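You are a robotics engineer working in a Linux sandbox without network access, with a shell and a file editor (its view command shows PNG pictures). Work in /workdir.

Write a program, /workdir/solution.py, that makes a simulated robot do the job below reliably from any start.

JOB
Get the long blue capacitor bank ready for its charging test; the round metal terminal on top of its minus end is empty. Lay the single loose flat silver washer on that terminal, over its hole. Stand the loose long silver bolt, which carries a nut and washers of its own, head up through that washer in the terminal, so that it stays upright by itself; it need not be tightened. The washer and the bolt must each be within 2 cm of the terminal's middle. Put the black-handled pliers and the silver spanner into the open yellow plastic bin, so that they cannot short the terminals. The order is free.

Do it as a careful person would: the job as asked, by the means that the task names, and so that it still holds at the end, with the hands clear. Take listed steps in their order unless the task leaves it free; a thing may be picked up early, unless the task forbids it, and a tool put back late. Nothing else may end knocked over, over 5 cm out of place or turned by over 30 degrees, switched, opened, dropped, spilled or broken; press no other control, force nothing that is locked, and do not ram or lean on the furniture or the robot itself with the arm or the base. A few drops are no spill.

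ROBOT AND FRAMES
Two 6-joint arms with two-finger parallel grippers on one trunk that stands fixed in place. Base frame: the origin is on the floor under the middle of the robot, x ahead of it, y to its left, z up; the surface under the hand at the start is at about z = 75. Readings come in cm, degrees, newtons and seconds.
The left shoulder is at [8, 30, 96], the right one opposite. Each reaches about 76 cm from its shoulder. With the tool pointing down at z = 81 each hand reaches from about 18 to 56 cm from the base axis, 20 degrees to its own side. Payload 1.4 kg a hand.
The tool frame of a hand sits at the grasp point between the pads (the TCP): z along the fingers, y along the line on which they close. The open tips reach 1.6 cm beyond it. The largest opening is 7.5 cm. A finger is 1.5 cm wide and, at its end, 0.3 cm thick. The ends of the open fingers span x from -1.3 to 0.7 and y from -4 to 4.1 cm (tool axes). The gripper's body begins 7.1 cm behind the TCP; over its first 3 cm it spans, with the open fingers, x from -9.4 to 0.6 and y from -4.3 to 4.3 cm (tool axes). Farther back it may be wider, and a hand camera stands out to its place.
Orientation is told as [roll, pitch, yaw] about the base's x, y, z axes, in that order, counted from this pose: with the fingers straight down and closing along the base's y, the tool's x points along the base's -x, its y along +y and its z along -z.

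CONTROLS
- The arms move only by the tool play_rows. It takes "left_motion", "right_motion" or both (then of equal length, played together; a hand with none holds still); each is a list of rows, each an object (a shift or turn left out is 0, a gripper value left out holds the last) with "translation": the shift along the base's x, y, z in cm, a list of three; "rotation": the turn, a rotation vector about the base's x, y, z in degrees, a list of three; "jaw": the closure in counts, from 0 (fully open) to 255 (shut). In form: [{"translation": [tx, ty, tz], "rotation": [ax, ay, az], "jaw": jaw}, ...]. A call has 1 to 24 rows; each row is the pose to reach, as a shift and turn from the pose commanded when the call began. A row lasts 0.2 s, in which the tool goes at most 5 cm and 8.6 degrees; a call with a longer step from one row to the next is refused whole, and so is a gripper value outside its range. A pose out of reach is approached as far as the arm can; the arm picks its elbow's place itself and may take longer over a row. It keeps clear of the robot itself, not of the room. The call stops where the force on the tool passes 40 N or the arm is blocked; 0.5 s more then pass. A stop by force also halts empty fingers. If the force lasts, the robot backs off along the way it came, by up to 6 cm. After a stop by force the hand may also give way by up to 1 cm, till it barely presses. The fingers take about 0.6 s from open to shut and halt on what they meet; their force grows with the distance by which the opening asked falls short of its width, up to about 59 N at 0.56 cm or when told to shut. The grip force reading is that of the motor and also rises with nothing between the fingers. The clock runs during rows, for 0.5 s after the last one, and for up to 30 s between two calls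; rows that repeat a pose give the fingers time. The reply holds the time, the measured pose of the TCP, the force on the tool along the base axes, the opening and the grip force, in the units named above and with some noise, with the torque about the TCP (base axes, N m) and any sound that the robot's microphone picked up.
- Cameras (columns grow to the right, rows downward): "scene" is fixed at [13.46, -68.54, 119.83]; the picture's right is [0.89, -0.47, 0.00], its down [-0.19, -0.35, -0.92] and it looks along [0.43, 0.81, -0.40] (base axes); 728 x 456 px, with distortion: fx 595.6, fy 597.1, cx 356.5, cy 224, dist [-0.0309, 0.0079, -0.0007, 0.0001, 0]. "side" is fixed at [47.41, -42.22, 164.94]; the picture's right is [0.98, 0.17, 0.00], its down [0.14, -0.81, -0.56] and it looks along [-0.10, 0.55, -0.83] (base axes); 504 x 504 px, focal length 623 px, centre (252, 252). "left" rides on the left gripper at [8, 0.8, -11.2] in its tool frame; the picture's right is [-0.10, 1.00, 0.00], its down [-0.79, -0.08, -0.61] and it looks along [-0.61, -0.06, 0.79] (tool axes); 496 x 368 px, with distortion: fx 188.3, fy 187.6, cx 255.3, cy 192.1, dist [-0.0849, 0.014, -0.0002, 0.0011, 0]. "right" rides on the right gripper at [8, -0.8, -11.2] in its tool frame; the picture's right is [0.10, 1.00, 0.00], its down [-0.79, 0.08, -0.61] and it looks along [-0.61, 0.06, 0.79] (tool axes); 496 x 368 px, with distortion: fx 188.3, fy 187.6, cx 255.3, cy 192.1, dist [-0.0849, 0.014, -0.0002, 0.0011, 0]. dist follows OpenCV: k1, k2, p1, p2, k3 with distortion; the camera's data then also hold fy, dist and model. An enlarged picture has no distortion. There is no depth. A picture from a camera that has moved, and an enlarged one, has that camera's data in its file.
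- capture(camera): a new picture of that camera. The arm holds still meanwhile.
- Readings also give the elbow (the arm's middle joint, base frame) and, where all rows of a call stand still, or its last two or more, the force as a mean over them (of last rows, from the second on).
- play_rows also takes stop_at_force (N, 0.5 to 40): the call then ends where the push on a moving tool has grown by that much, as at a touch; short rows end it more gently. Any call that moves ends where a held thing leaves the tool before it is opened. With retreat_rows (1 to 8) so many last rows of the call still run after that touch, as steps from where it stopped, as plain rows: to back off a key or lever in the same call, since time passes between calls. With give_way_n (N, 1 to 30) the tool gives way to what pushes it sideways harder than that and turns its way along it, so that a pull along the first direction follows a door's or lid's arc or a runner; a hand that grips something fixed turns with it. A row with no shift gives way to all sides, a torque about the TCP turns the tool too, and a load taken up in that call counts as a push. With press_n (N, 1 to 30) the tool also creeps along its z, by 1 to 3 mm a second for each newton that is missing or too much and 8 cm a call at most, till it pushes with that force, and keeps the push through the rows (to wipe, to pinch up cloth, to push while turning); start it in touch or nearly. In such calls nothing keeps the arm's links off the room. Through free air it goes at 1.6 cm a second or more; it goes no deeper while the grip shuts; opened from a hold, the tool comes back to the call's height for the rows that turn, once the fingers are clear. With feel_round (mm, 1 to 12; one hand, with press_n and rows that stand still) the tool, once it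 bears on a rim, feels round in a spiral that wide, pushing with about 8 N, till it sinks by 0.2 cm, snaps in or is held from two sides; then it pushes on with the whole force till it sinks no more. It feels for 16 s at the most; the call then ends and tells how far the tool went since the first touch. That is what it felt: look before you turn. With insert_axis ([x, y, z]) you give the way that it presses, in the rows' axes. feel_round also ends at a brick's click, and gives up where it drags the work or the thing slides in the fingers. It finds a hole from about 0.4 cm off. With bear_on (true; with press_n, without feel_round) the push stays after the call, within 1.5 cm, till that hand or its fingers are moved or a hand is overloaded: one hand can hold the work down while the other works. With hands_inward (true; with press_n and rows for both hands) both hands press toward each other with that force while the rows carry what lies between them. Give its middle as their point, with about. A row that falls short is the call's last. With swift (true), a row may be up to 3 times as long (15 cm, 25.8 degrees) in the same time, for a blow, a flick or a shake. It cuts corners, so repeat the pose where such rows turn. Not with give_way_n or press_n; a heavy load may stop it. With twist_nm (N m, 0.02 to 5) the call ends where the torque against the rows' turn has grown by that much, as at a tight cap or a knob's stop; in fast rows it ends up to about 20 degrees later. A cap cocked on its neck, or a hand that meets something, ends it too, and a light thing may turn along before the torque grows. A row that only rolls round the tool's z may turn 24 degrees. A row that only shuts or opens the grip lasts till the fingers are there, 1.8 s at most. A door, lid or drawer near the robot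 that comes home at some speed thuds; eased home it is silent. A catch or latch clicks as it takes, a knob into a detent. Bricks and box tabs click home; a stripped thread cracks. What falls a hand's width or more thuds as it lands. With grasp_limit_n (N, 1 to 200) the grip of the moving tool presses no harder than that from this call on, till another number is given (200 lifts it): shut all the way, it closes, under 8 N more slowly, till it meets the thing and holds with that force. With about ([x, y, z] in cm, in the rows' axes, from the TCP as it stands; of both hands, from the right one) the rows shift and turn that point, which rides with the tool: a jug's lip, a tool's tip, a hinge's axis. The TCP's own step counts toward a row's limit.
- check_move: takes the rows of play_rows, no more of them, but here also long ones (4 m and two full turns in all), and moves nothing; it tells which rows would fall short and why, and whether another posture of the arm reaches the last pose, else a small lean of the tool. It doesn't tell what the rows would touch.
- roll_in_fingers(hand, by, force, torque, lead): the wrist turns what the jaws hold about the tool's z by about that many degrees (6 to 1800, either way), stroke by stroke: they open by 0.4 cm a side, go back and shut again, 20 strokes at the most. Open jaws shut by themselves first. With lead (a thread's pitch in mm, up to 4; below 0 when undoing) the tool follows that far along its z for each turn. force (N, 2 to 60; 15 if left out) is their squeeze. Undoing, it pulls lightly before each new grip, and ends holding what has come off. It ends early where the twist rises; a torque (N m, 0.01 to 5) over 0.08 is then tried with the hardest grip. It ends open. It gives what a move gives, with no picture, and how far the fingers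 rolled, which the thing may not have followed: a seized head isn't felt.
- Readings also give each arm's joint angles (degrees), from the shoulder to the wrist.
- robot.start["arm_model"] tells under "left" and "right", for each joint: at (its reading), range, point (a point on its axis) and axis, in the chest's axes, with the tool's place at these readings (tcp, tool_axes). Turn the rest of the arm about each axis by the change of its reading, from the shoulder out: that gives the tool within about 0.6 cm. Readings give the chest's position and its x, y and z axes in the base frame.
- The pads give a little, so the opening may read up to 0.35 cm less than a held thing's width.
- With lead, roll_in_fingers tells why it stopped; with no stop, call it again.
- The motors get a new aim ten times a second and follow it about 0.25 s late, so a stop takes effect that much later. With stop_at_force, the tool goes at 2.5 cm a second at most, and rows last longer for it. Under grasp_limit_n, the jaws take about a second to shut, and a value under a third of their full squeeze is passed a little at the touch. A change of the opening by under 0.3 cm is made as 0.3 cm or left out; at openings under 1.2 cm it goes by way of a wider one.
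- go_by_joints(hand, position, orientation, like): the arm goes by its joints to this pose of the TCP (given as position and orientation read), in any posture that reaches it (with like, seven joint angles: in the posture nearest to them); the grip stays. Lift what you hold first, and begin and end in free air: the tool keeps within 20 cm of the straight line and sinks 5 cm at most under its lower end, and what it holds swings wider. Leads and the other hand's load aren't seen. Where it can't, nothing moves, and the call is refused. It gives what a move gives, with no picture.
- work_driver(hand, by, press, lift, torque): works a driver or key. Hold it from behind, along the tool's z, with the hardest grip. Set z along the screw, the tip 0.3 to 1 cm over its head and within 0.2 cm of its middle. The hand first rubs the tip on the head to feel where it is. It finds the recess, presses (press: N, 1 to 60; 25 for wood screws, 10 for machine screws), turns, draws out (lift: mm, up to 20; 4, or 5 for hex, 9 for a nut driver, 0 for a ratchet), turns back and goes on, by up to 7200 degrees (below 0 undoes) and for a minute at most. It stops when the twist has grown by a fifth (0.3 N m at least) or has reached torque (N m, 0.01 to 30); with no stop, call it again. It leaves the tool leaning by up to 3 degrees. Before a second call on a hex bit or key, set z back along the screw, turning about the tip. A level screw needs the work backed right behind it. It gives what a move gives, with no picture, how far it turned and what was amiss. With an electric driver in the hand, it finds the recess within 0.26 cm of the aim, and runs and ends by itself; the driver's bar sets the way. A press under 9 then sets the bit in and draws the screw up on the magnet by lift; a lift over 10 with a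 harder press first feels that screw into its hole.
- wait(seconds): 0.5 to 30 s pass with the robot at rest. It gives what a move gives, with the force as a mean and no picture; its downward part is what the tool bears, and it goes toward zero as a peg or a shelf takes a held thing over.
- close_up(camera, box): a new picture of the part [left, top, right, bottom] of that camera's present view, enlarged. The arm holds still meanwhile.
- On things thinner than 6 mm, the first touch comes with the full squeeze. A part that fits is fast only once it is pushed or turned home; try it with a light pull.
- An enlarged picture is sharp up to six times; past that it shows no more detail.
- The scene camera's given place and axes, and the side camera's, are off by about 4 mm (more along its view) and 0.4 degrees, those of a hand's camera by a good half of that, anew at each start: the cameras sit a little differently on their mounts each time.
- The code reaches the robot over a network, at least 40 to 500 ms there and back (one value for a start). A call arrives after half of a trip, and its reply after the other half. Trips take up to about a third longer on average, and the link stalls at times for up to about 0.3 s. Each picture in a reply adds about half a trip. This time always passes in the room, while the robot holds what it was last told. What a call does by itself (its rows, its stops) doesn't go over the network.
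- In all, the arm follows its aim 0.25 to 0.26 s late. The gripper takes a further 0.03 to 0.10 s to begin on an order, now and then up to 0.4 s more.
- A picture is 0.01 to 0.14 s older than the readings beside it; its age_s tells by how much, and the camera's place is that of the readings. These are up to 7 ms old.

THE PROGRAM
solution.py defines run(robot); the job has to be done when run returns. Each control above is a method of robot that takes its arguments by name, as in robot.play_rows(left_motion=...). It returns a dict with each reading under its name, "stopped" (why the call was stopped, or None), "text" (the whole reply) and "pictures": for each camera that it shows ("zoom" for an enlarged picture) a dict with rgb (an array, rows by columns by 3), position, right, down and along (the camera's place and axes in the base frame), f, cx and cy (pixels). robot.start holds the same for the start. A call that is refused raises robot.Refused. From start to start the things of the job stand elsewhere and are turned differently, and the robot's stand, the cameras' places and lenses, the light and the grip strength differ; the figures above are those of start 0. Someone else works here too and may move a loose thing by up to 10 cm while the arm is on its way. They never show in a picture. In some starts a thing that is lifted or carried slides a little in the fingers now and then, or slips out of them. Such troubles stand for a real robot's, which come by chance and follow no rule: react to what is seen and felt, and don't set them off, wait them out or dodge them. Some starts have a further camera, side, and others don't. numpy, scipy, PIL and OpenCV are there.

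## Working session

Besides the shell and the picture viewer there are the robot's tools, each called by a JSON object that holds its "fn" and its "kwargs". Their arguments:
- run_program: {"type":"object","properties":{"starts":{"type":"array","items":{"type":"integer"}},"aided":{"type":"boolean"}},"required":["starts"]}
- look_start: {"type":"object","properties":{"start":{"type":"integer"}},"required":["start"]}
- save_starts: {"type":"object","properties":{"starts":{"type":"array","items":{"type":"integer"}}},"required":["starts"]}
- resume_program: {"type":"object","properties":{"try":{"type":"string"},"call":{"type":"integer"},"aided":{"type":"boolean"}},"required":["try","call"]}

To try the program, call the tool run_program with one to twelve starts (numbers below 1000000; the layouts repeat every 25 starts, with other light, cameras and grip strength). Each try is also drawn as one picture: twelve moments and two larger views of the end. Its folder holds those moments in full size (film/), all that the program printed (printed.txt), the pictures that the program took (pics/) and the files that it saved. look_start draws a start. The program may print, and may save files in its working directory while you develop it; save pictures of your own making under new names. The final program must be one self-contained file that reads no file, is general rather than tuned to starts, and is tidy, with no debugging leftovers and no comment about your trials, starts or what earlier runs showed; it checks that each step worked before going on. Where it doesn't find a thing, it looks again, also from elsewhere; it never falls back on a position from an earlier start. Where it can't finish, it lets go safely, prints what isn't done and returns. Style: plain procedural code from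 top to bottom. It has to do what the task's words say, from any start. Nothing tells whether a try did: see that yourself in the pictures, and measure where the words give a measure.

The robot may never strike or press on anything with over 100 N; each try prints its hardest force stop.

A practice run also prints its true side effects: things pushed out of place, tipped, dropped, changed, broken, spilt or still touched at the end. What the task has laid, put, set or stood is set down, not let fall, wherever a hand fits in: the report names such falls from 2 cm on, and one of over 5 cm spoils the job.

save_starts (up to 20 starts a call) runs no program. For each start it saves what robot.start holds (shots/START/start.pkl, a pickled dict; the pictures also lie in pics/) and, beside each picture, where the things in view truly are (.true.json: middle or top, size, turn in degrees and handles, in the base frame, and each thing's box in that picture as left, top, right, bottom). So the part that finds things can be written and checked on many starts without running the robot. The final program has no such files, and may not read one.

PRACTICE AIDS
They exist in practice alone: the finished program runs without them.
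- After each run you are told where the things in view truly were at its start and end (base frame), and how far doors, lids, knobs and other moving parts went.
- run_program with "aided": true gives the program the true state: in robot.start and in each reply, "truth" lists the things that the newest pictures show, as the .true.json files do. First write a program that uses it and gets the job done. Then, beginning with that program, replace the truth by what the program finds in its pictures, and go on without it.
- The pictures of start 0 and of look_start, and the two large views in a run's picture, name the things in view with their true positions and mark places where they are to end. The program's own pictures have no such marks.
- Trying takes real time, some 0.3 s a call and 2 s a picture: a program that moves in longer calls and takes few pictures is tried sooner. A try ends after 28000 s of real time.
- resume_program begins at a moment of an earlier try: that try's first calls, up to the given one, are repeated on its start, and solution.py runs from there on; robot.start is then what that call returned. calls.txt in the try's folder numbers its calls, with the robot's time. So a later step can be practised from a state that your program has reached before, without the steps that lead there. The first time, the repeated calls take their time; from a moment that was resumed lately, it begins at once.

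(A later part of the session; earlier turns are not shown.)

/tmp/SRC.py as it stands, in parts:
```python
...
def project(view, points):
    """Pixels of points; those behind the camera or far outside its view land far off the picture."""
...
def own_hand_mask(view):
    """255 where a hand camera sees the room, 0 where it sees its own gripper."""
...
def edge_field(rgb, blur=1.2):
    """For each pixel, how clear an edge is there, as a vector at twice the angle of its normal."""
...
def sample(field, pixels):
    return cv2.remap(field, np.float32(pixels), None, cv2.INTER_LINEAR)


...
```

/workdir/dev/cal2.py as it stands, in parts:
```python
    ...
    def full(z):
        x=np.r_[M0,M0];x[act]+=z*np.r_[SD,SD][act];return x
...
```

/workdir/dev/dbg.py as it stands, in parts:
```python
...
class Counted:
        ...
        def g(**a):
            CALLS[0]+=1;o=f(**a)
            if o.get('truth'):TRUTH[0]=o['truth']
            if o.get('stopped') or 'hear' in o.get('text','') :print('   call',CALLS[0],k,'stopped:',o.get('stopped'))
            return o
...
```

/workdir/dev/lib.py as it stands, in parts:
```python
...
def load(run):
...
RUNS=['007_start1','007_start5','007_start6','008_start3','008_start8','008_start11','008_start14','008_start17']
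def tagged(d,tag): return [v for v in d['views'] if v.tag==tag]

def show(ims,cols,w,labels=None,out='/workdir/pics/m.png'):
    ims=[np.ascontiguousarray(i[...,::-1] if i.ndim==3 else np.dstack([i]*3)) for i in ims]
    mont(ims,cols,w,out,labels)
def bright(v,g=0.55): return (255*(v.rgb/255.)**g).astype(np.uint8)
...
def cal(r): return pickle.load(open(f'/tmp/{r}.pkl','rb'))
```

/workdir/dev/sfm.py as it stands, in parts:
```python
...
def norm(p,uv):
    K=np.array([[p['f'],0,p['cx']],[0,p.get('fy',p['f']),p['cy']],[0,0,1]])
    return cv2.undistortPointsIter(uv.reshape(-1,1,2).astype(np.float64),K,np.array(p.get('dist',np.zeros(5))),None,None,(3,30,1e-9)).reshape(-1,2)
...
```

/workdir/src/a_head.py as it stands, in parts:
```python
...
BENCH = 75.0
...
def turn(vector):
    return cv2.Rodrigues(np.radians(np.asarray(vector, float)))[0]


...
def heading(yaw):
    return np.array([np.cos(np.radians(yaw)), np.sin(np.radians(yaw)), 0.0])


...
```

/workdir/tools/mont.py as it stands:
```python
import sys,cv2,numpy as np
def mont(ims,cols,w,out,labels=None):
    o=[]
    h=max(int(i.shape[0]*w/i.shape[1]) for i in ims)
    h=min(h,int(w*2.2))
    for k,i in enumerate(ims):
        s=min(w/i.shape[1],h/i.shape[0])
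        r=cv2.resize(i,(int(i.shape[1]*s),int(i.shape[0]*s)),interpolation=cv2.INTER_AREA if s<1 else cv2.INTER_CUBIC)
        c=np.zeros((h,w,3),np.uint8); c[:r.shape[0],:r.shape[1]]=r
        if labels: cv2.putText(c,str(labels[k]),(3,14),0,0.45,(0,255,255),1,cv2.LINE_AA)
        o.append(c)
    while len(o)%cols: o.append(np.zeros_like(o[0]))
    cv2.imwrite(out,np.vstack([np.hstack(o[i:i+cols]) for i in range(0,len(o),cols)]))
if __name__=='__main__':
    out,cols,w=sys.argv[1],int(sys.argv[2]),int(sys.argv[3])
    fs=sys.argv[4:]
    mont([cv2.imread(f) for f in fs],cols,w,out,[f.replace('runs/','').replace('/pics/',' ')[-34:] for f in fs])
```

View /workdir/pics/m.png

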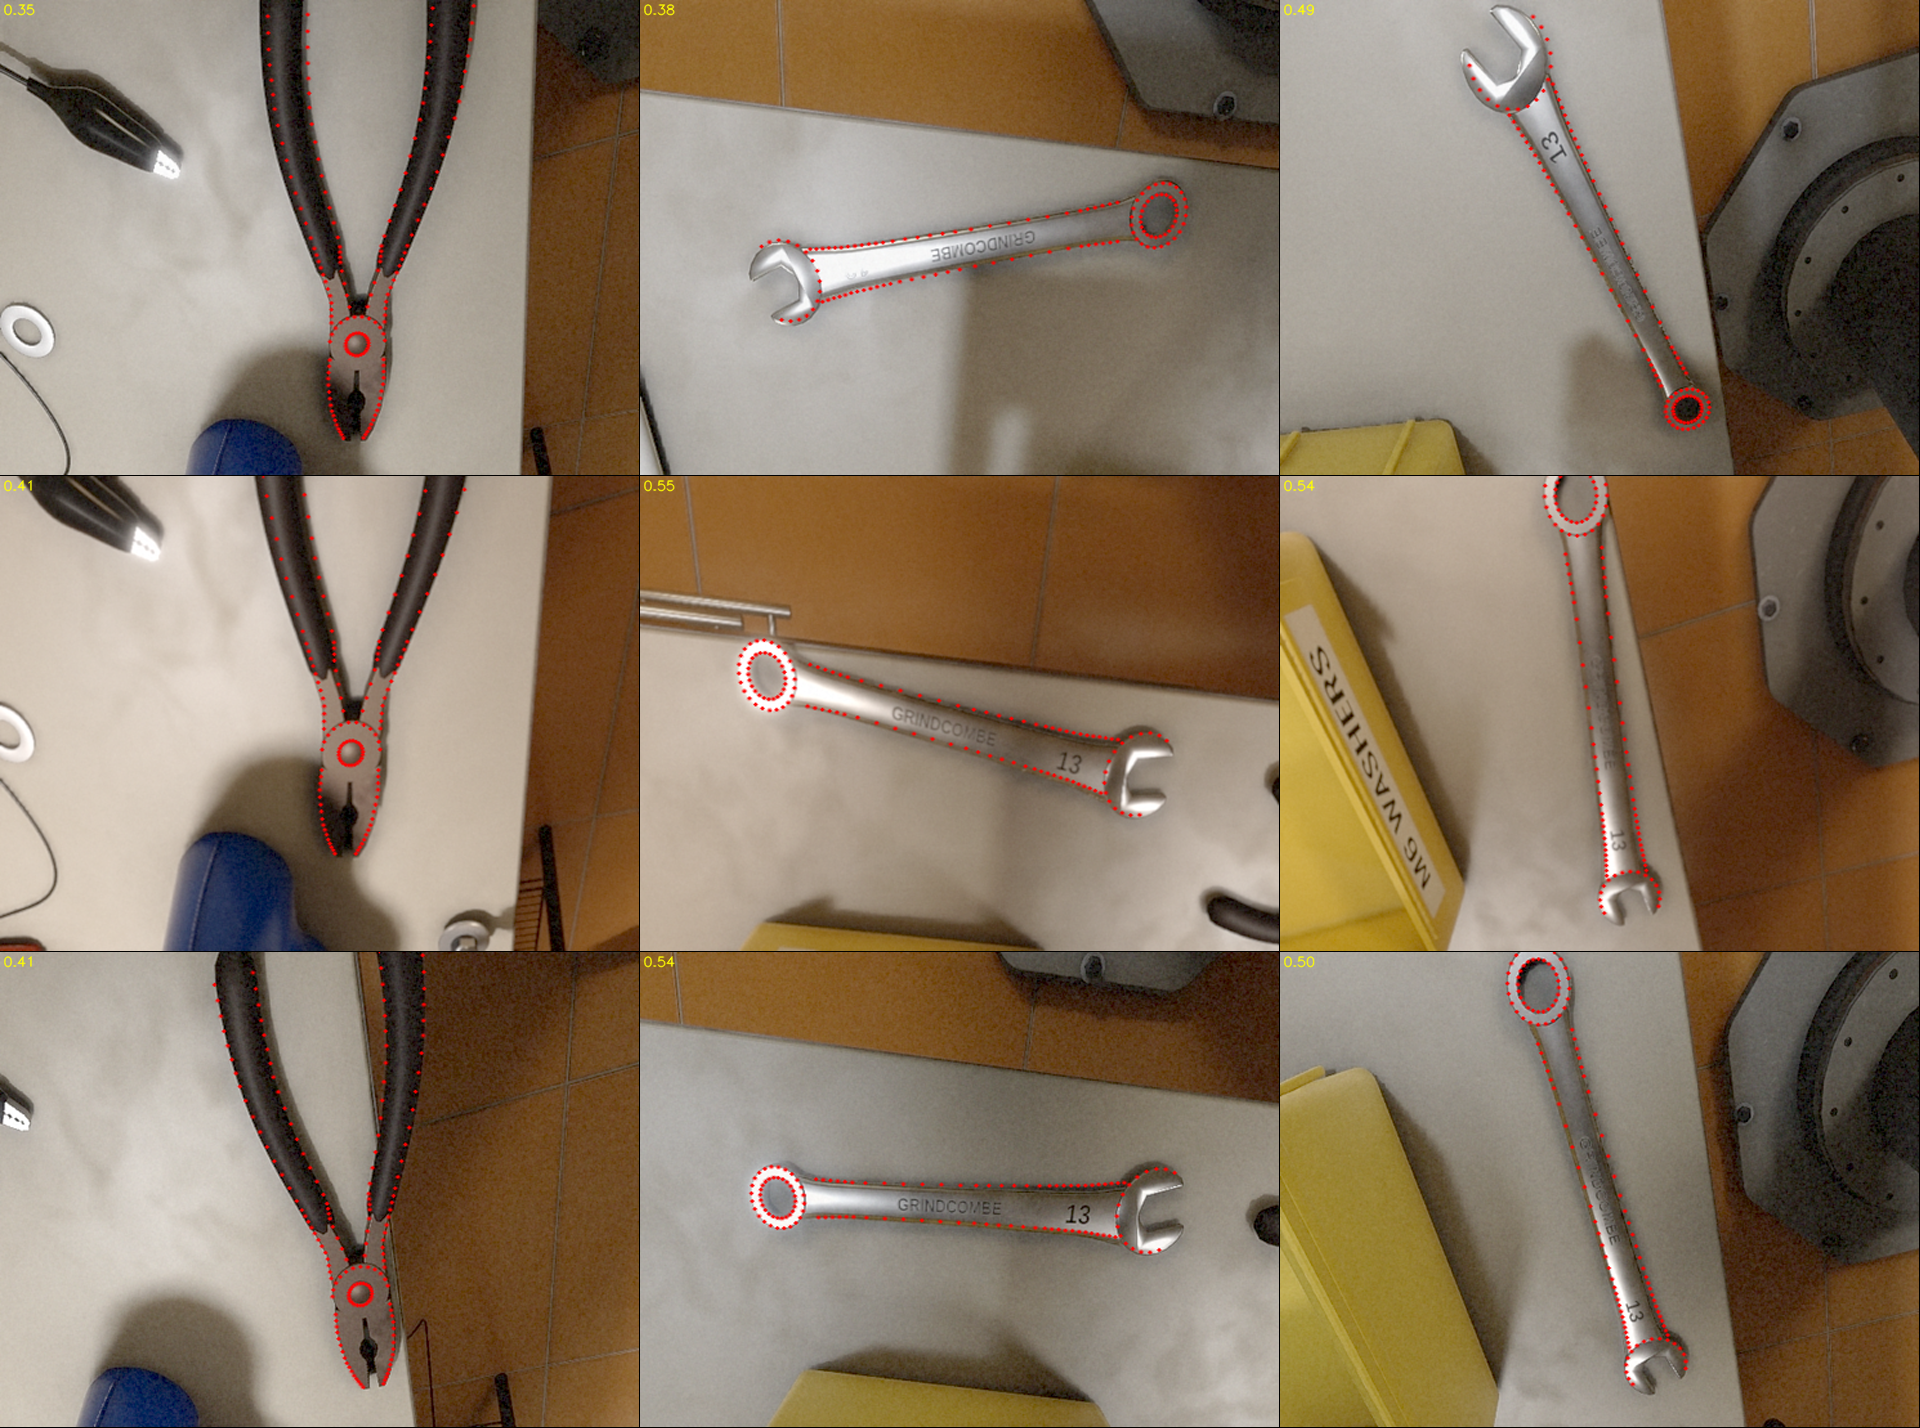

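```bash
cd /workdir && cat > src/f_find.py <<'E'


# ---------------------------------------------------------------- searching the bench

PLAN_CORNER, PLAN_SIZE = np.array([16.0, -50.0]), (58, 115)     # the part of the bench that is searched


def plan_pixels(view, height, scale):
    """Where the cells of a plan of the bench, at a height, lie in a view."""
    cells = np.moveaxis(np.mgrid[:PLAN_SIZE[0] + 1, :PLAN_SIZE[1] + 1], 0, -1) + PLAN_CORNER
    pixels = np.float32(project(view, np.dstack([cells, np.full(cells.shape[:2], height)])))
    rows, columns = np.float32(np.mgrid[:PLAN_SIZE[0] * scale, :PLAN_SIZE[1] * scale] / scale)
    return cv2.remap(pixels, columns, rows, cv2.INTER_LINEAR)


def yellow(rgb):
    red, green, blue = np.moveaxis(cv2.blur(rgb, (3, 3)) + 2.0, -1, 0)
    return (blue < 0.5 * green) & (green > 0.62 * red) & (green < 1.15 * red)


def blue(rgb):
    red, green, blue = np.moveaxis(cv2.blur(rgb, (3, 3)) + 2.0, -1, 0)
    return (blue > 1.4 * red) & (blue > 1.15 * green)


def footprint(views, colour, height):
    """Middle, heading, length and width of the largest upright body of a colour and height, or None."""
    layers = [np.dstack([colour(view.rgb) * own_hand_mask(view), own_hand_mask(view)]) for view in views]
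    solid = True
    for level in np.linspace(1.0, height - 1.0, 4):
        votes = sum(sample(layer, plan_pixels(view, BENCH + level, 2)) / 255 for view, layer in zip(views, layers))
        solid &= votes[..., 0] > 0.65 * votes[..., 1] + 0.3
    count, labels, stats, _ = cv2.connectedComponentsWithStats(np.uint8(solid))
    if count < 2:
        return None
    cells = np.argwhere(labels == 1 + stats[1:, cv2.CC_STAT_AREA].argmax()) / 2 + PLAN_CORNER
    middle, sides, angle = cv2.minAreaRect(np.float32(cells))
    return np.r_[middle, BENCH], angle + 90 * (sides[1] > sides[0]), max(sides), min(sides)


def plan_edges(views, height, scale):
    """The edges that the views agree on in a level plane."""
    total, weights = 0, 0.5
    for view in views:
        pixels = plan_pixels(view, height, scale)
        weight = sample(np.float32(cv2.erode(own_hand_mask(view), None, borderValue=0) > 0), pixels)
        detail = np.abs(np.linalg.det(np.stack(np.gradient(pixels, axis=(0, 1)), axis=-1)))
        weight *= np.minimum(detail, 1.5)
        if height < BENCH + 3:
            weight *= 1 - sample(np.float32(yellow(view.rgb) | blue(view.rgb)), pixels)
        total = total + edge_field(sample(view.rgb, pixels), 0.8) * weight[..., None]
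        weights = weights + weight
    return cv2.GaussianBlur(total / weights[..., None], (0, 0), 0.8)


def search(views, thing, scale=6):
    """The likeliest places of a thing in some views, best first, as (score, values)."""
    overhead = SimpleNamespace(position=np.array([-300.0, 0.0, 1000.0]))
    fields, best, best_heading = {}, -1, 0
    for angle in thing.headings:
        lines = thing.outline(np.array([0, 0, thing.height, 0, 0, angle], float), overhead)
        lines = lines[np.abs(lines[:, 0, 2] - lines[:, 1, 2]) < 0.15]
        x, y = (lines[:, 1, :2] - lines[:, 0, :2]).T
        normals = np.c_[x * x - y * y, -2 * x * y] / np.hypot(x, y)[:, None]
        levels, scores = np.round(lines[:, 0, 2] / 3), 0
        for level in set(levels):
            own = levels == level
            if level not in fields:
                fields[level] = cv2.split(plan_edges(views, BENCH + lines[own, :, 2].mean(), scale))
            half = int(np.abs(lines[own, :, :2]).max() * scale) + 2
            stencil = np.zeros((2 * half + 1, 2 * half + 1, 2), np.float32)
            cells = np.rint(np.linspace(*lines[own, :, :2].swapaxes(0, 1), 9)[1::2] * scale).astype(int) + half
            np.add.at(stencil, (cells[..., 0], cells[..., 1]), normals[own] / 4)
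            scores += sum(cv2.filter2D(fields[level][k], -1, stencil[..., k]) for k in (0, 1))
        scores /= np.hypot(x, y).sum()
        best_heading, best = np.where(scores > best, angle, best_heading), np.maximum(scores, best)
    peaks = np.argwhere(best == cv2.dilate(best, np.ones((2 * scale + 1,) * 2, np.uint8)))
    peaks = sorted(map(tuple, peaks), key=lambda cell: -best[cell])[:5]
    return [(best[cell], np.r_[np.array(cell) / scale + PLAN_CORNER, BENCH + thing.height, 0, 0, best_heading[cell]])
            for cell in peaks]
E
cat > /tmp/a.py <<'E'
exec(open('/workdir/dev/lib.py').read())
import time
TH=dict(washer=SimpleNamespace(outline=washer_outline,height=.25,headings=[0]),bolt=SimpleNamespace(outline=bolt_outline,height=0,headings=[0]),
 term=SimpleNamespace(outline=terminal_outline,height=14.3,headings=[0]),pliers=SimpleNamespace(outline=pliers_outline,height=.6,headings=range(0,360,4)),spanner=SimpleNamespace(outline=spanner_outline,height=.4,headings=range(0,360,4)))
ims=[]
for r in RUNS:
    d=cal(r);vs=tagged(d,'survey');T=d['T'];print(r)
    for n,c,h in(('parts bin',yellow,12.3),('supercapacitor bank',blue,13.6)):
        t=time.time();f=footprint(vs,c,h);print('  ',n,f[0][:2]-T[n]['centre'][:2],np.array(f[1:]),T[n]['yaw'],round(time.time()-t,1))
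    W=np.array(T['washer']['centre']);p=T['pliers']
    tr=dict(washer=W,bolt=T['minus terminal bolt']['centre'],term=W+[-7.2,8.25,0],pliers=p['centre']+3.65*heading(p['yaw'])+heading(p['yaw']+90),spanner=T['spanner']['centre'])
    for n,th in TH.items():
        t=time.time();c=search(vs,th);print('  ',n,*['%.2f %s %d|'%(s,x[:2]-tr[n][:2],x[5]) for s,x in c[:3]],round(time.time()-t,1))
    if r in RUNS[:1]:
        for z in(75.3,89.3):ims.append(np.uint8(np.clip(np.linalg.norm(plan_edges(vs,z,6),axis=2)*500,0,255))[::-1,::-1])
show(ims,1,1380)
E
python3 /tmp/a.py
```

```text
007_start1
   parts bin [0.   5.75] [180.   21.    3.5] -90.0 0.1
   supercapacitor bank [ 1.08 -5.8 ] [97.13 24.37  6.76] -82.0 0.1
   washer 0.21 [-0.17  0.17] 0| 0.18 [12.67 34.33] 0| 0.17 [12.83 37.17] 0| 0.8
   bolt 0.13 [26.67 14.5 ] 0| 0.13 [0.   0.17] 0| 0.12 [  7.33 -59.17] 0| 1.5
   term 0.35 [0.2  0.25] 0| 0.17 [-4.8  32.58] 0| 0.14 [-5.13 19.42] 0| 0.7
   pliers 0.38 [-0.05 -0.03] 80| 0.21 [ -5.72 -10.19] 260| 0.20 [ -6.05 -11.86] 264| 2.2
   spanner 0.23 [ 0.07 -0.23] 84| 0.21 [ 1.73 21.27] 248| 0.21 [ 2.73 23.77] 68| 1.9
007_start5
   parts bin [-0.5   4.25] [ 0.  22.   7.5] -90.0 0.1
   supercapacitor bank [ 0.24 -0.09] [97.13 36.03  7.38] -82.0 0.1
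   washer 0.24 [-0.17  0.17] 0| 0.17 [12.83 34.5 ] 0| 0.17 [-18.5  -16.17] 0| 0.8
   bolt 0.14 [0.   0.17] 0| 0.12 [-1.67 -2.33] 0| 0.11 [ 9.83 -6.5 ] 0| 1.5
   term 0.40 [0.03 0.25] 0| 0.16 [-4.8  32.75] 0| 0.15 [-4.13 12.58] 0| 0.7
   pliers 0.36 [-0.05  0.14] 80| 0.20 [ -6.05 -11.69] 264| 0.20 [29.78 20.47] 256| 2.3
   spanner 0.22 [0.   0.17] 276| 0.21 [ 4.5 20. ] 276| 0.21 [ 0.33 22.33] 248| 1.9
007_start6
   parts bin [-0.74  0.32] [171.87  23.19  15.27] 81.0 0.1
   supercapacitor bank [-0.11  0.37] [98.43 37.9   7.25] -82.0 0.1
   washer 0.25 [-0.33  0.17] 0| 0.20 [12.5 37. ] 0| 0.19 [12.33 34.17] 0| 0.7
   bolt 0.14 [25.17 18.5 ] 0| 0.13 [-0.17  0.  ] 0| 0.13 [26.17 14.83] 0| 1.4
   term 0.35 [-0.13  0.08] 0| 0.17 [-4.97 32.58] 0| 0.13 [-5.3  19.42] 0| 0.7
   pliers 0.39 [-0.38 -0.19] 80| 0.22 [ -6.55 -10.53] 256| 0.21 [ -6.38 -28.19] 96| 2.3
   spanner 0.24 [-0.17  0.07] 284| 0.23 [ 4.17 26.07] 276| 0.22 [ 0.17 28.23] 248| 2.0
008_start3
   parts bin [0.75 4.  ] [ 0.  24.5  7. ] -90.0 0.1
   supercapacitor bank [ 1.13 -5.73] [97.7  24.08  7.46] -82.0 0.1
   washer 0.16 [-9.17  8.67] 0| 0.16 [-20.83  12.83] 0| 0.15 [-11.67 -44.67] 0| 0.8
   bolt 0.14 [ 9.67 -6.67] 0| 0.13 [0. 0.] 0| 0.13 [  7.17 -59.17] 0| 1.5
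   term 0.34 [0.03 0.08] 0| 0.14 [-0.63 16.42] 0| 0.13 [-5.47 19.25] 0| 0.7
   pliers 0.42 [-0.22 -0.36] 80| 0.24 [ -6.05 -11.03] 260| 0.22 [-6.05 -8.53] 260| 2.3
   spanner 0.25 [ 3.13 20.67] 68| 0.24 [ 2.3 18.5] 248| 0.24 [ 6.13 16.17] 276| 1.9
008_start8
   parts bin [-0.05  0.2 ] [ 0.  23.5 15. ] 89.0 0.1
   supercapacitor bank [0.13 0.37] [97.97 37.83  7.53] -82.0 0.1
   washer 0.17 [12.67 34.  ] 0| 0.17 [14.67 29.  ] 0| 0.17 [12.67 36.83] 0| 0.7
   bolt 0.16 [0. 0.] 0| 0.13 [34.5  22.17] 0| 0.12 [-1.67 -2.33] 0| 1.5
   term 0.40 [0.03 0.08] 0| 0.15 [-0.63 30.25] 0| 0.15 [-4.97 32.42] 0| 0.7
   pliers 0.37 [ 0.13 -0.32] 88| 0.20 [ -0.53 -17.98] 268| 0.19 [  1.63 -15.48] 284| 2.4
   spanner 0.24 [-1.6  19.53] 284| 0.24 [-1.27 18.2 ] 104| 0.23 [-19.6  -36.47] 92| 1.9
008_start11
   parts bin [0.5  4.25] [180.   24.    6.5] -90.0 0.1
   supercapacitor bank [ 1.14 -5.04] [95.71 25.97  7.21] -82.0 0.1
   washer 0.18 [-21.17 -30.17] 0| 0.17 [-0.17  0.  ] 0| 0.16 [12.67 36.67] 0| 0.8
   bolt 0.16 [0.   0.17] 0| 0.14 [ 9.67 -6.33] 0| 0.13 [26.5  14.33] 0| 1.5
   term 0.33 [0.03 0.25] 0| 0.14 [-1.47  9.75] 0| 0.14 [-4.3  13.25] 0| 0.7
   pliers 0.37 [-0.22 -0.19] 80| 0.21 [ -6.22 -11.86] 264| 0.19 [-6.05 -8.19] 260| 2.3
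   spanner 0.23 [ 4.53 19.2 ] 276| 0.22 [ 0.53 21.53] 248| 0.22 [ 1.37 23.7 ] 68| 1.9
008_start14
   parts bin [0.75 0.14] [174.81  24.49  15.39] -96.0 0.1
   supercapacitor bank [0.17 0.73] [97.97 37.69  7.35] -82.0 0.1
   washer 0.21 [-17.  -11.5] 0| 0.19 [13.   37.17] 0| 0.18 [ 5.5  32.33] 0| 0.8
   bolt 0.14 [0. 0.] 0| 0.12 [34.83 22.17] 0| 0.12 [ 9.67 -5.83] 0| 1.7
   term 0.36 [0.03 0.25] 0| 0.13 [-5.3  19.58] 0| 0.13 [-0.13 30.58] 0| 0.8
   pliers 0.38 [-0.05 -0.03] 80| 0.21 [ -5.88 -10.53] 260| 0.20 [-6.05 -8.69] 260| 2.6
   spanner 0.23 [ 3.5 15. ] 276| 0.23 [0.   0.17] 268| 0.22 [-0.5 17.5] 248| 2.0
008_start17
   parts bin [-0.07  0.19] [170.13  24.61  15.48] 81.0 0.1
   supercapacitor bank [0.12 0.62] [98.3  37.48  7.34] -82.0 0.1
   washer 0.18 [-20.17 -20.33] 0| 0.16 [-18.83  -6.17] 0| 0.16 [12.83 37.  ] 0| 0.7
   bolt 0.16 [0.   0.17] 0| 0.13 [ 9.67 -6.17] 0| 0.11 [  6.67 -13.5 ] 0| 1.5
   term 0.30 [0.03 0.42] 0| 0.17 [-4.97 32.42] 0| 0.14 [-0.8  30.25] 0| 0.7
   pliers 0.37 [-0.05 -0.19] 80| 0.20 [ -5.88 -10.69] 260| 0.20 [ -6.22 -12.36] 264| 2.5
   spanner 0.23 [ 5.8  23.33] 276| 0.23 [-0.03 -0.17] 276| 0.22 [ 5.47 26.  ] 96| 2.0
```

View /workdir/pics/m.png

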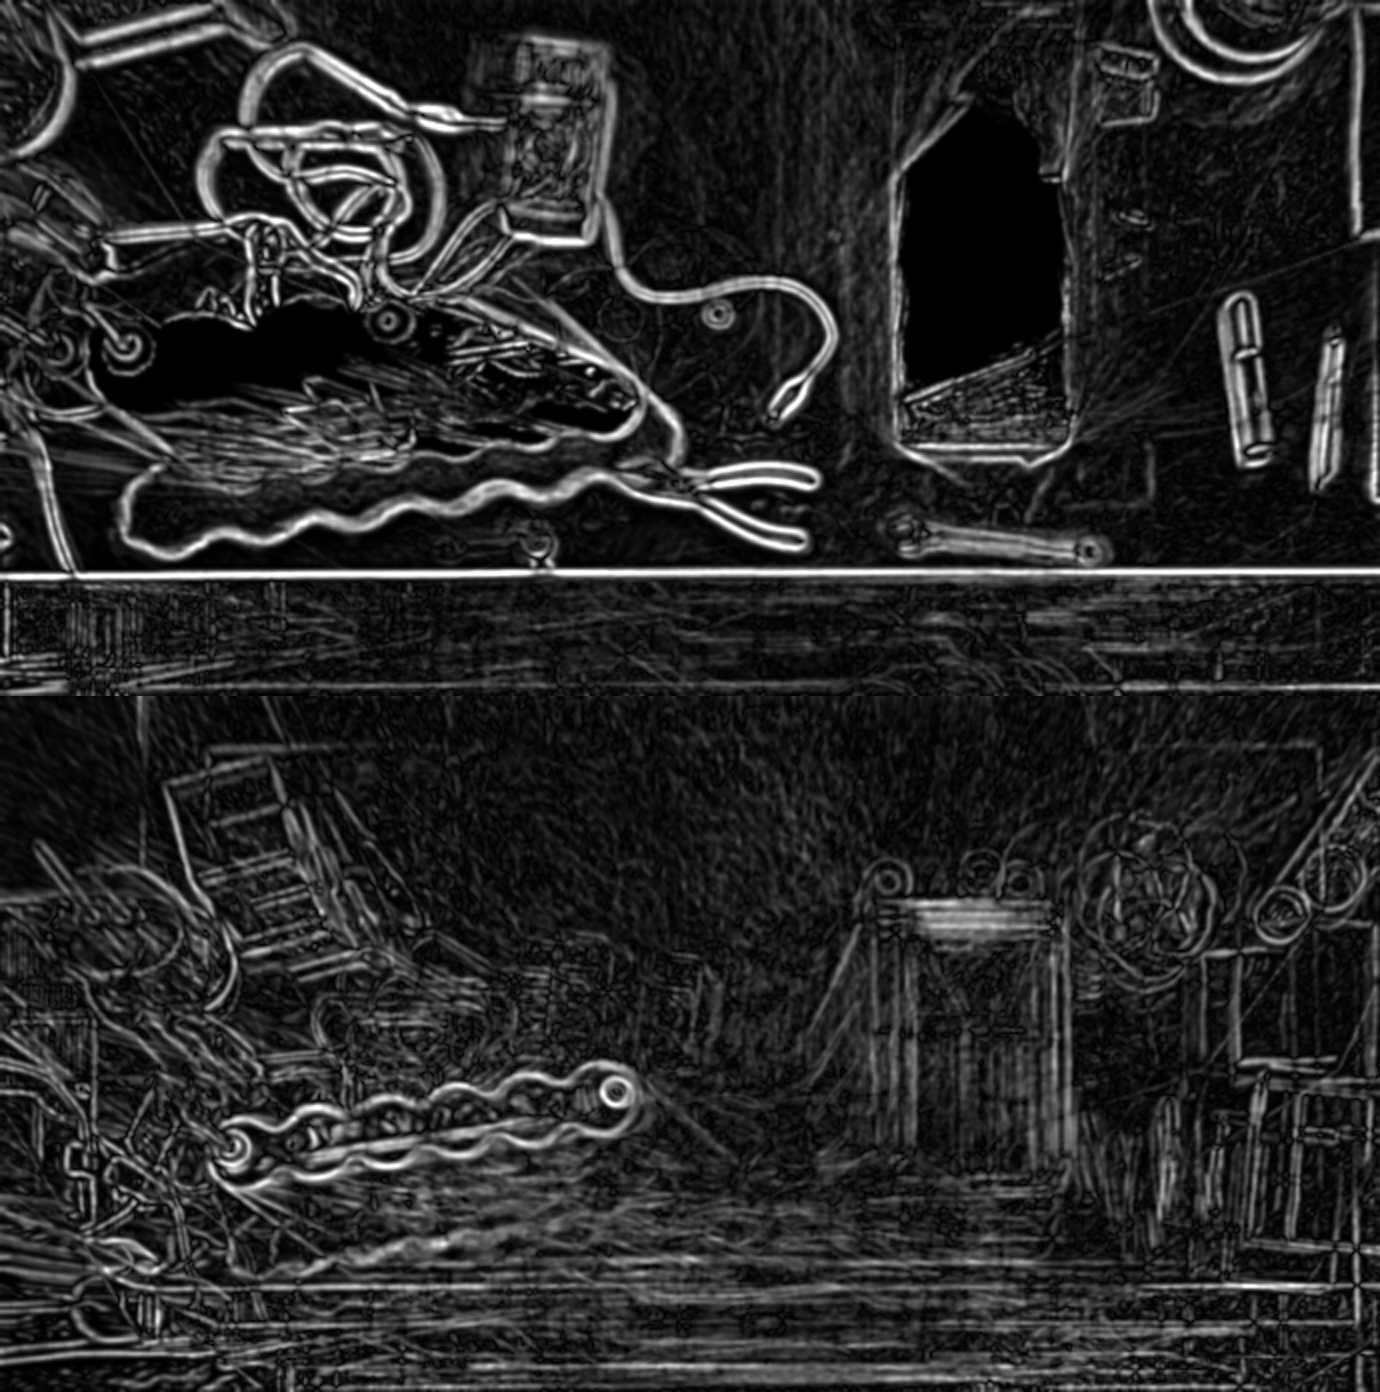

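```bash
cd /workdir && python3 - <<'E'
s=open('src/f_find.py').read()
old=s[s.index('def search('):]
new='''def search(views, thing, scale=6):
    """The likeliest places of a thing in some views, best first, as (score, values)."""
    overhead = SimpleNamespace(position=np.array([-300.0, 0.0, 1000.0]))
    fields, best, best_heading = {}, -1, 0
    for angle in thing.headings:
        lines = thing.outline(np.array([0, 0, thing.height, 0, 0, angle], float), overhead)
        lines = lines[np.abs(lines[:, 0, 2] - lines[:, 1, 2]) < 0.15]
        x, y = (lines[:, 1, :2] - lines[:, 0, :2]).T
        normals = np.c_[x * x - y * y, -2 * x * y] / np.hypot(x, y)[:, None]
        levels, scores = np.round(lines[:, 0, 2] / 3), 0
        for level in set(levels):
            own = levels == level
            if level not in fields:
                field = plan_edges(views, BENCH + lines[own, :, 2].mean(), scale)
                fields[level] = *cv2.split(field), (field ** 2).sum(2)
            half = int(np.abs(lines[own, :, :2]).max() * scale) + scale
            stencil = np.zeros((2 * half + 1, 2 * half + 1, 3), np.float32)
            cells = np.rint(np.linspace(*lines[own, :, :2].swapaxes(0, 1), 9)[1::2] * scale).astype(int) + half
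            np.add.at(stencil[..., :2], (cells[..., 0], cells[..., 1]), normals[own] / 4)
            stencil[..., 2] = cv2.dilate(np.float32(stencil.any(2)), cv2.getStructuringElement(cv2.MORPH_ELLIPSE, (RAD,RAD)))
            sums = [cv2.filter2D(fields[level][k], -1, stencil[..., k]) for k in range(3)]
            scores += (sums[0] + sums[1]) / np.sqrt(sums[2] / stencil[..., 2].sum() + EPS**2)
        scores /= np.hypot(x, y).sum()
        best_heading, best = np.where(scores > best, angle, best_heading), np.maximum(scores, best)
    peaks = np.argwhere(best == cv2.dilate(best, np.ones((2 * scale + 1,) * 2, np.uint8)))
    peaks = sorted(map(tuple, peaks), key=lambda cell: -best[cell])[:5]
    return [(best[cell], np.r_[np.array(cell) / scale + PLAN_CORNER, BENCH + thing.height, 0, 0, best_heading[cell]])
            for cell in peaks]
'''
open('src/f_find.py','w').write(s.replace(old,new))
E
cat > /tmp/a.py <<'E'
exec(open('/workdir/dev/lib.py').read())
import time
TH=dict(washer=SimpleNamespace(outline=washer_outline,height=.25,headings=[0]),bolt=SimpleNamespace(outline=bolt_outline,height=0,headings=[0]),
 term=SimpleNamespace(outline=terminal_outline,height=14.3,headings=[0]),pliers=SimpleNamespace(outline=pliers_outline,height=.6,headings=range(0,360,4)),spanner=SimpleNamespace(outline=spanner_outline,height=.4,headings=range(0,360,4)))
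_pe=plan_edges;C={}
def plan_edges(vs,h,s):
    k=(r,round(h,1))
    if k not in C:C[k]=_pe(vs,h,s)
    return C[k]
D={r:cal(r) for r in RUNS}
for RAD,EPS in((7,.03),(11,.03),(11,.06)):
  print(RAD,EPS)
  for n,th in TH.items():
    if n=='pliers':continue
    out=[]
    for r in RUNS:
        d=D[r];vs=tagged(d,'survey');T=d['T']
        W=np.array(T['washer']['centre']);p=T['pliers']
        tr=dict(washer=W,bolt=T['minus terminal bolt']['centre'],term=W+[-7.2,8.25,0],pliers=p['centre']+3.65*heading(p['yaw'])+heading(p['yaw']+90),spanner=T['spanner']['centre'])
        c=search(vs,th);good=[s for s,x in c if np.hypot(*(x[:2]-tr[n][:2]))<.7];bad=[(s,x) for s,x in c if np.hypot(*(x[:2]-tr[n][:2]))>.7]
        out.append('%.2f/%.2f(%d,%d)'%(good[0] if good else 0,bad[0][0],*(bad[0][1][:2]-W[:2])))
    print('  ',n,*out)
E
python3 /tmp/a.py
```

```text
7 0.03
   washer 1.24/0.84(-19,-31) 1.25/0.98(-18,-16) 1.20/0.97(-19,-22) 0.00/0.76(-18,-12) 0.95/0.84(-16,-26) 0.99/0.97(-21,-30) 0.91/0.95(-17,-11) 1.02/0.92(-20,-20)
   bolt 0.99/0.71(-7,54) 0.91/0.66(23,52) 0.93/0.71(-2,47) 0.82/0.65(-10,14) 1.09/0.74(-32,-42) 1.00/0.67(7,29) 0.97/0.62(-11,20) 1.13/0.68(0,50)
   term 1.24/0.92(10,-14) 1.42/0.80(10,29) 1.29/0.82(-6,40) 1.23/0.80(-30,21) 1.37/0.88(-1,11) 1.27/0.78(6,-42) 1.29/0.81(-7,38) 1.28/0.88(10,29)
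   spanner 1.07/0.98(-32,-53) 1.02/0.89(-32,-53) 1.05/0.99(-32,-37) 1.03/0.84(-35,47) 1.03/0.95(-37,-45) 0.98/0.86(-33,39) 1.01/0.85(-34,56) 1.03/0.92(-36,-47)
11 0.03
   washer 1.30/0.85(-19,15) 1.28/1.04(-18,-16) 1.26/0.97(-19,-22) 0.00/0.76(12,36) 0.91/0.90(-16,-26) 0.98/1.01(-21,-30) 0.87/1.05(-17,-11) 0.99/0.99(0,50)
   bolt 1.09/0.75(-7,54) 0.97/0.72(23,52) 1.04/0.82(-2,47) 0.83/0.72(-10,14) 1.14/0.78(-33,-42) 1.09/0.71(0,53) 1.03/0.71(-11,20) 1.19/0.77(-2,31)
   term 1.38/0.87(1,12) 1.60/0.85(-19,-57) 1.48/0.87(-6,40) 1.38/0.77(-30,21) 1.55/0.90(-8,38) 1.41/0.82(-14,51) 1.42/0.86(-14,53) 1.35/0.95(10,29)
   spanner 1.17/1.13(-32,-53) 1.16/0.99(-32,-53) 1.18/1.11(-32,-37) 1.13/0.93(-9,-50) 1.13/1.08(-37,-47) 1.06/0.92(14,35) 1.14/0.94(-34,56) 1.15/1.01(-36,-47)
11 0.06
   washer 1.23/0.78(-19,15) 1.24/0.99(-18,-16) 1.22/0.92(-19,-22) 0.00/0.73(12,36) 0.86/0.85(-16,-26) 0.94/0.97(-21,-30) 0.82/1.02(-17,-11) 0.93/0.90(-20,-20)
   bolt 1.00/0.70(-7,54) 0.91/0.68(23,52) 0.96/0.74(-2,47) 0.79/0.68(-10,14) 1.07/0.70(-5,30) 1.02/0.67(7,29) 0.96/0.67(-11,20) 1.11/0.68(0,50)
   term 1.36/0.82(-12,53) 1.57/0.79(-19,-57) 1.45/0.82(-6,40) 1.35/0.71(-17,50) 1.52/0.86(-8,38) 1.38/0.77(-14,51) 1.39/0.81(-14,53) 1.31/0.81(-15,52)
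   spanner 1.13/1.08(-32,-53) 1.12/0.95(-32,-53) 1.14/1.06(-32,-37) 1.10/0.90(-9,-50) 1.09/1.05(-37,-47) 1.02/0.89(14,35) 1.10/0.89(-34,56) 1.11/0.93(-36,-47)
```

```bash
cd /workdir && sed -i 's/(RAD,RAD)/(9, 9)/; s/ + EPS\*\*2)/ + 0.05 ** 2)/' src/f_find.py && cat > /tmp/a.py <<'E'
exec(open('/workdir/dev/lib.py').read())
ims=[]
for r in (RUNS[0],RUNS[3]):
    d=cal(r);vs=tagged(d,'survey')
    for k in(2,6,8,12,15,17):
        v=vs[k];im=bright(v,.8);im[yellow(v.rgb)]=(255,0,255);im[blue(v.rgb)]=(0,255,0);ims.append(im)
show(ims,4,480)
# colour statistics over all shots
import json
for s in range(25):
    st=pickle.load(open(f'/workdir/shots/{s}/start.pkl','rb'));o=[]
    for cam in('left','right'):
        rgb=st['pictures'][cam]['rgb'].astype(float);m=rgb.reshape(-1,3);g=m[(m.min(1)>90)&(m.max(1)<235)&(m.min(1)>.6*m.max(1))];o.append(np.median(g/g[:,1:2],0)[[0,2]])
    print(s,*o,end=' | ')
E
python3 /tmp/a.py
```

```text
0 [1.09 0.88] [1.14 0.86] | 1 [1.15 0.83] [1.11 0.86] | 2 [1.08 0.84] [1.19 0.8 ] | 3 [1.15 0.84] [1.17 0.82] | 4 [1.11 0.87] [1.1  0.86] | 5 [1.07 0.88] [1.12 0.91] | 6 [1.1  0.85] [1.06 0.91] | 7 [1.1  0.84] [1.1  0.84] | 8 [1.07 0.86] [1.06 0.9 ] | 9 [1.15 0.84] [1.17 0.84] | 10 [1.07 0.83] [1.11 0.82] | 11 [1.14 0.85] [1.13 0.86] | 12 [1.07 0.89] [1.09 0.87] | 13 [1.14 0.85] [1.17 0.88] | 14 [1.05 0.87] [1.07 0.83] | 15 [1.12 0.84] [1.19 0.81] | 16 [1.1  0.85] [1.1  0.82] | 17 [1.03 0.88] [1.15 0.82] | 18 [1.08 0.85] [1.05 0.87] | 19 [1.06 0.86] [1.12 0.81] | 20 [1.13 0.81] [1.12 0.8 ] | 21 [1.08 0.83] [1.08 0.83] | 22 [1.14 0.84] [1.12 0.88] | 23 [1.11 0.84] [1.11 0.85] | 24 [1.15 0.84] [1.13 0.86] | 
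```

View /workdir/pics/m.png

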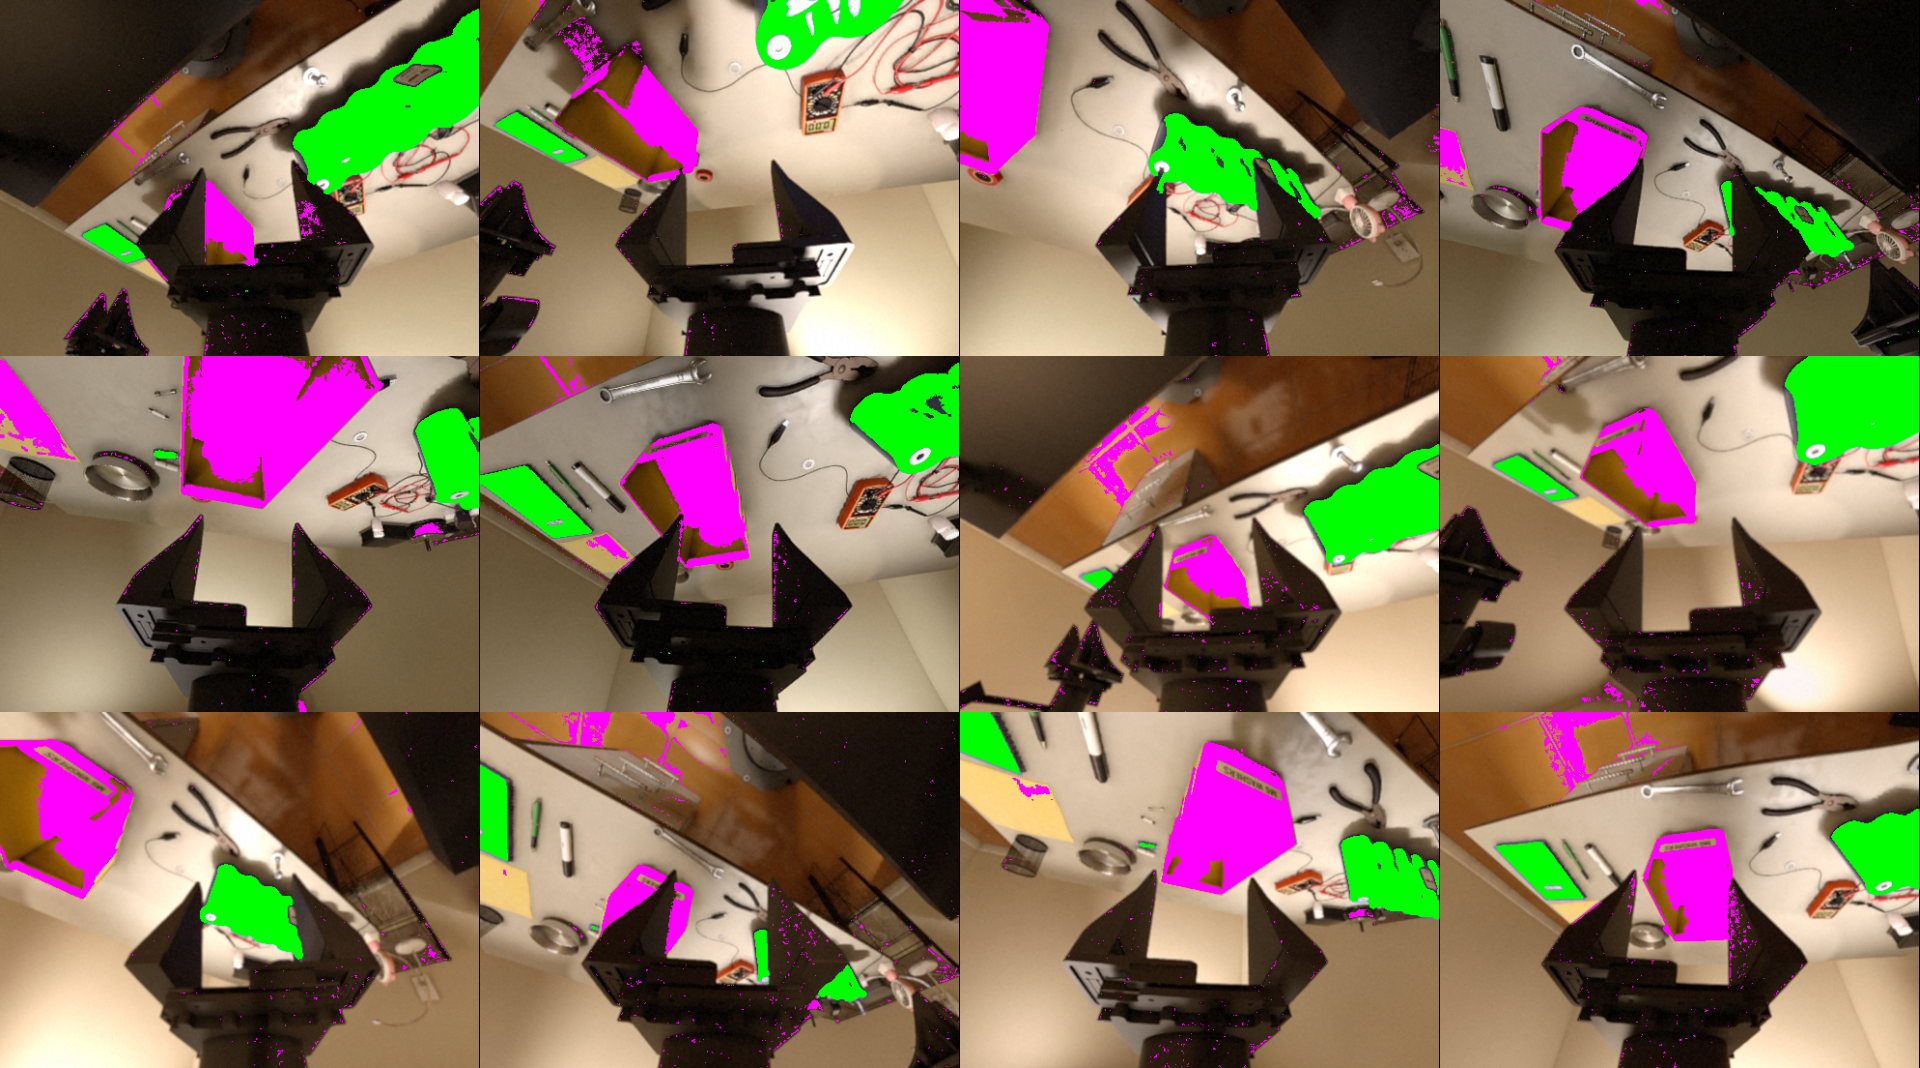

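```bash
cd /workdir && python3 - <<'E'
s=open('src/f_find.py').read()
old=s[s.index('def yellow('):s.index('def plan_edges(')]
new='''def yellow(rgb):
    red, green, blue = np.moveaxis(cv2.blur(rgb, (3, 3)) + 2.0, -1, 0)
    return (blue < 0.5 * green) & (green > 0.4 * red + 1.2 * np.minimum(blue, 0.2 * red)) & (green < 1.15 * red)


def blue(rgb):
    red, green, blue = np.moveaxis(cv2.blur(rgb, (3, 3)) + 2.0, -1, 0)
    return (blue > 1.3 * red) & (blue > 1.15 * green)


def footprint(views, colour, size):
    """The likeliest place of an upright block of a colour and size, as (score, values)."""
    layers = [np.dstack([colour(view.rgb) * own_hand_mask(view), own_hand_mask(view)]) for view in views]
    solid = 1.0
    for level in np.linspace(1.0, size[2] - 1.0, 4):
        votes = sum(sample(layer, plan_pixels(view, BENCH + level, 2)) / 255 for view, layer in zip(views, layers))
        solid = np.minimum(solid, votes[..., 0] / (votes[..., 1] + 0.5))
    cells, places = np.moveaxis(np.mgrid[-46:47, -46:47], 0, -1) / 2, []
    for angle in range(0, 180, 2):
        outside = (np.abs(cells @ turn([0, 0, angle])[:2, :2]) - np.array(size[:2]) / 2).max(2)
        body, margin = np.clip(0.5 - 2 * outside, 0, 1), (outside > 0.5) & (outside < 3)
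        scores = cv2.filter2D(solid ** 2, -1, body / body.sum() - margin / margin.sum(), borderType=cv2.BORDER_REPLICATE)
        cell = np.unravel_index(scores.argmax(), scores.shape)
        places.append((scores[cell], np.r_[np.array(cell) / 2 + PLAN_CORNER, BENCH, 0, 0, angle]))
    return max(places, key=lambda place: place[0])


'''
open('src/f_find.py','w').write(s.replace(old,new))
E
cat > /tmp/a.py <<'E'
exec(open('/workdir/dev/lib.py').read())
import time
ims=[]
for r in RUNS:
    d=cal(r);vs=tagged(d,'survey');T=d['T'];print(r)
    for n,c,h in(('parts bin',yellow,(23,14.5,12.3)),('supercapacitor bank',blue,(37.4,6.2,13.6))):
      for sub in(vs,vs[10:],vs[13:17]):
        t=time.time();q,f=footprint(sub,c,h);print('  ',n[-4:],round(q,2),f[:2]-T[n]['centre'][:2],(f[5]-T[n]['yaw']+45)%90-45,round(time.time()-t,1),end='')
      print()
for r in (RUNS[0],RUNS[3]):
    d=cal(r);vs=tagged(d,'survey')
    for k in(2,6,12,17):
        v=vs[k];im=bright(v,.8);im[yellow(v.rgb)]=(255,0,255);im[blue(v.rgb)]=(0,255,0);ims.append(im)
show(ims,4,400)
E
python3 /tmp/a.py
```

```text
007_start1
    bin 0.79 [1. 0.] 0.0 0.2    bin 0.79 [1. 0.] 0.0 0.2    bin 0.72 [1. 0.] 0.0 0.2
   bank 0.49 [0.  1.1] 0.0 0.2   bank 0.4 [0.5 0.6] -2.0 0.2   bank 0.32 [0.5 0.1] -2.0 0.2
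007_start5
    bin 0.8 [1.  0.5] 0.0 0.2    bin 0.79 [1.  0.5] 0.0 0.2    bin 0.72 [1.  0.5] 0.0 0.2
   bank 0.59 [0.  1.1] 0.0 0.2   bank 0.46 [0.5 0.1] -2.0 0.2   bank 0.38 [0.5 0.1] -2.0 0.2
007_start6
    bin 0.62 [-1.3  0.4] 1.0 0.2    bin 0.6 [-0.8  0.4] -1.0 0.2    bin 0.57 [-0.8  0.4] -1.0 0.2
   bank 0.65 [0.  0.6] 0.0 0.2   bank 0.58 [0.  0.6] 0.0 0.2   bank 0.53 [0.  0.6] 0.0 0.2
008_start3
    bin 0.75 [1.5 0. ] 0.0 0.2    bin 0.75 [1. 0.] 0.0 0.2    bin 0.71 [1. 0.] 0.0 0.2
   bank 0.6 [0.5 0.6] -2.0 0.2   bank 0.51 [1.  0.1] -2.0 0.2   bank 0.43 [1.  0.1] -2.0 0.2
008_start8
    bin 0.63 [-0.8  0.2] 1.0 0.2    bin 0.64 [-0.8  0.2] 1.0 0.2    bin 0.58 [-0.8  0.2] 1.0 0.2
   bank 0.65 [0.  0.6] 0.0 0.2   bank 0.56 [0.5 0.6] -2.0 0.2   bank 0.5 [0.5 0.6] -2.0 0.2
008_start11
    bin 0.78 [1. 0.] 0.0 0.2    bin 0.77 [1. 0.] 0.0 0.2    bin 0.72 [1. 0.] 0.0 0.2
   bank 0.63 [0.5 0.6] -2.0 0.2   bank 0.54 [0.5 0.1] -2.0 0.2   bank 0.47 [ 1.  -0.4] -2.0 0.2
008_start14
    bin 0.76 [ 1.1 -0.3] 0.0 0.2    bin 0.77 [1.1 0.2] 0.0 0.2    bin 0.73 [1.1 0.2] 0.0 0.2
   bank 0.63 [0.5 0.6] 0.0 0.2   bank 0.55 [0.5 1.1] -2.0 0.2   bank 0.47 [1.  0.1] -2.0 0.2
008_start17
    bin 0.59 [-0.8  0.2] -1.0 0.2    bin 0.62 [-0.8  0.2] -1.0 0.2    bin 0.58 [-0.3  0.2] -1.0 0.2
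   bank 0.59 [0.5 0.1] 0.0 0.2   bank 0.48 [0.5 0.1] -2.0 0.2   bank 0.38 [0.5 0.1] -2.0 0.2
```

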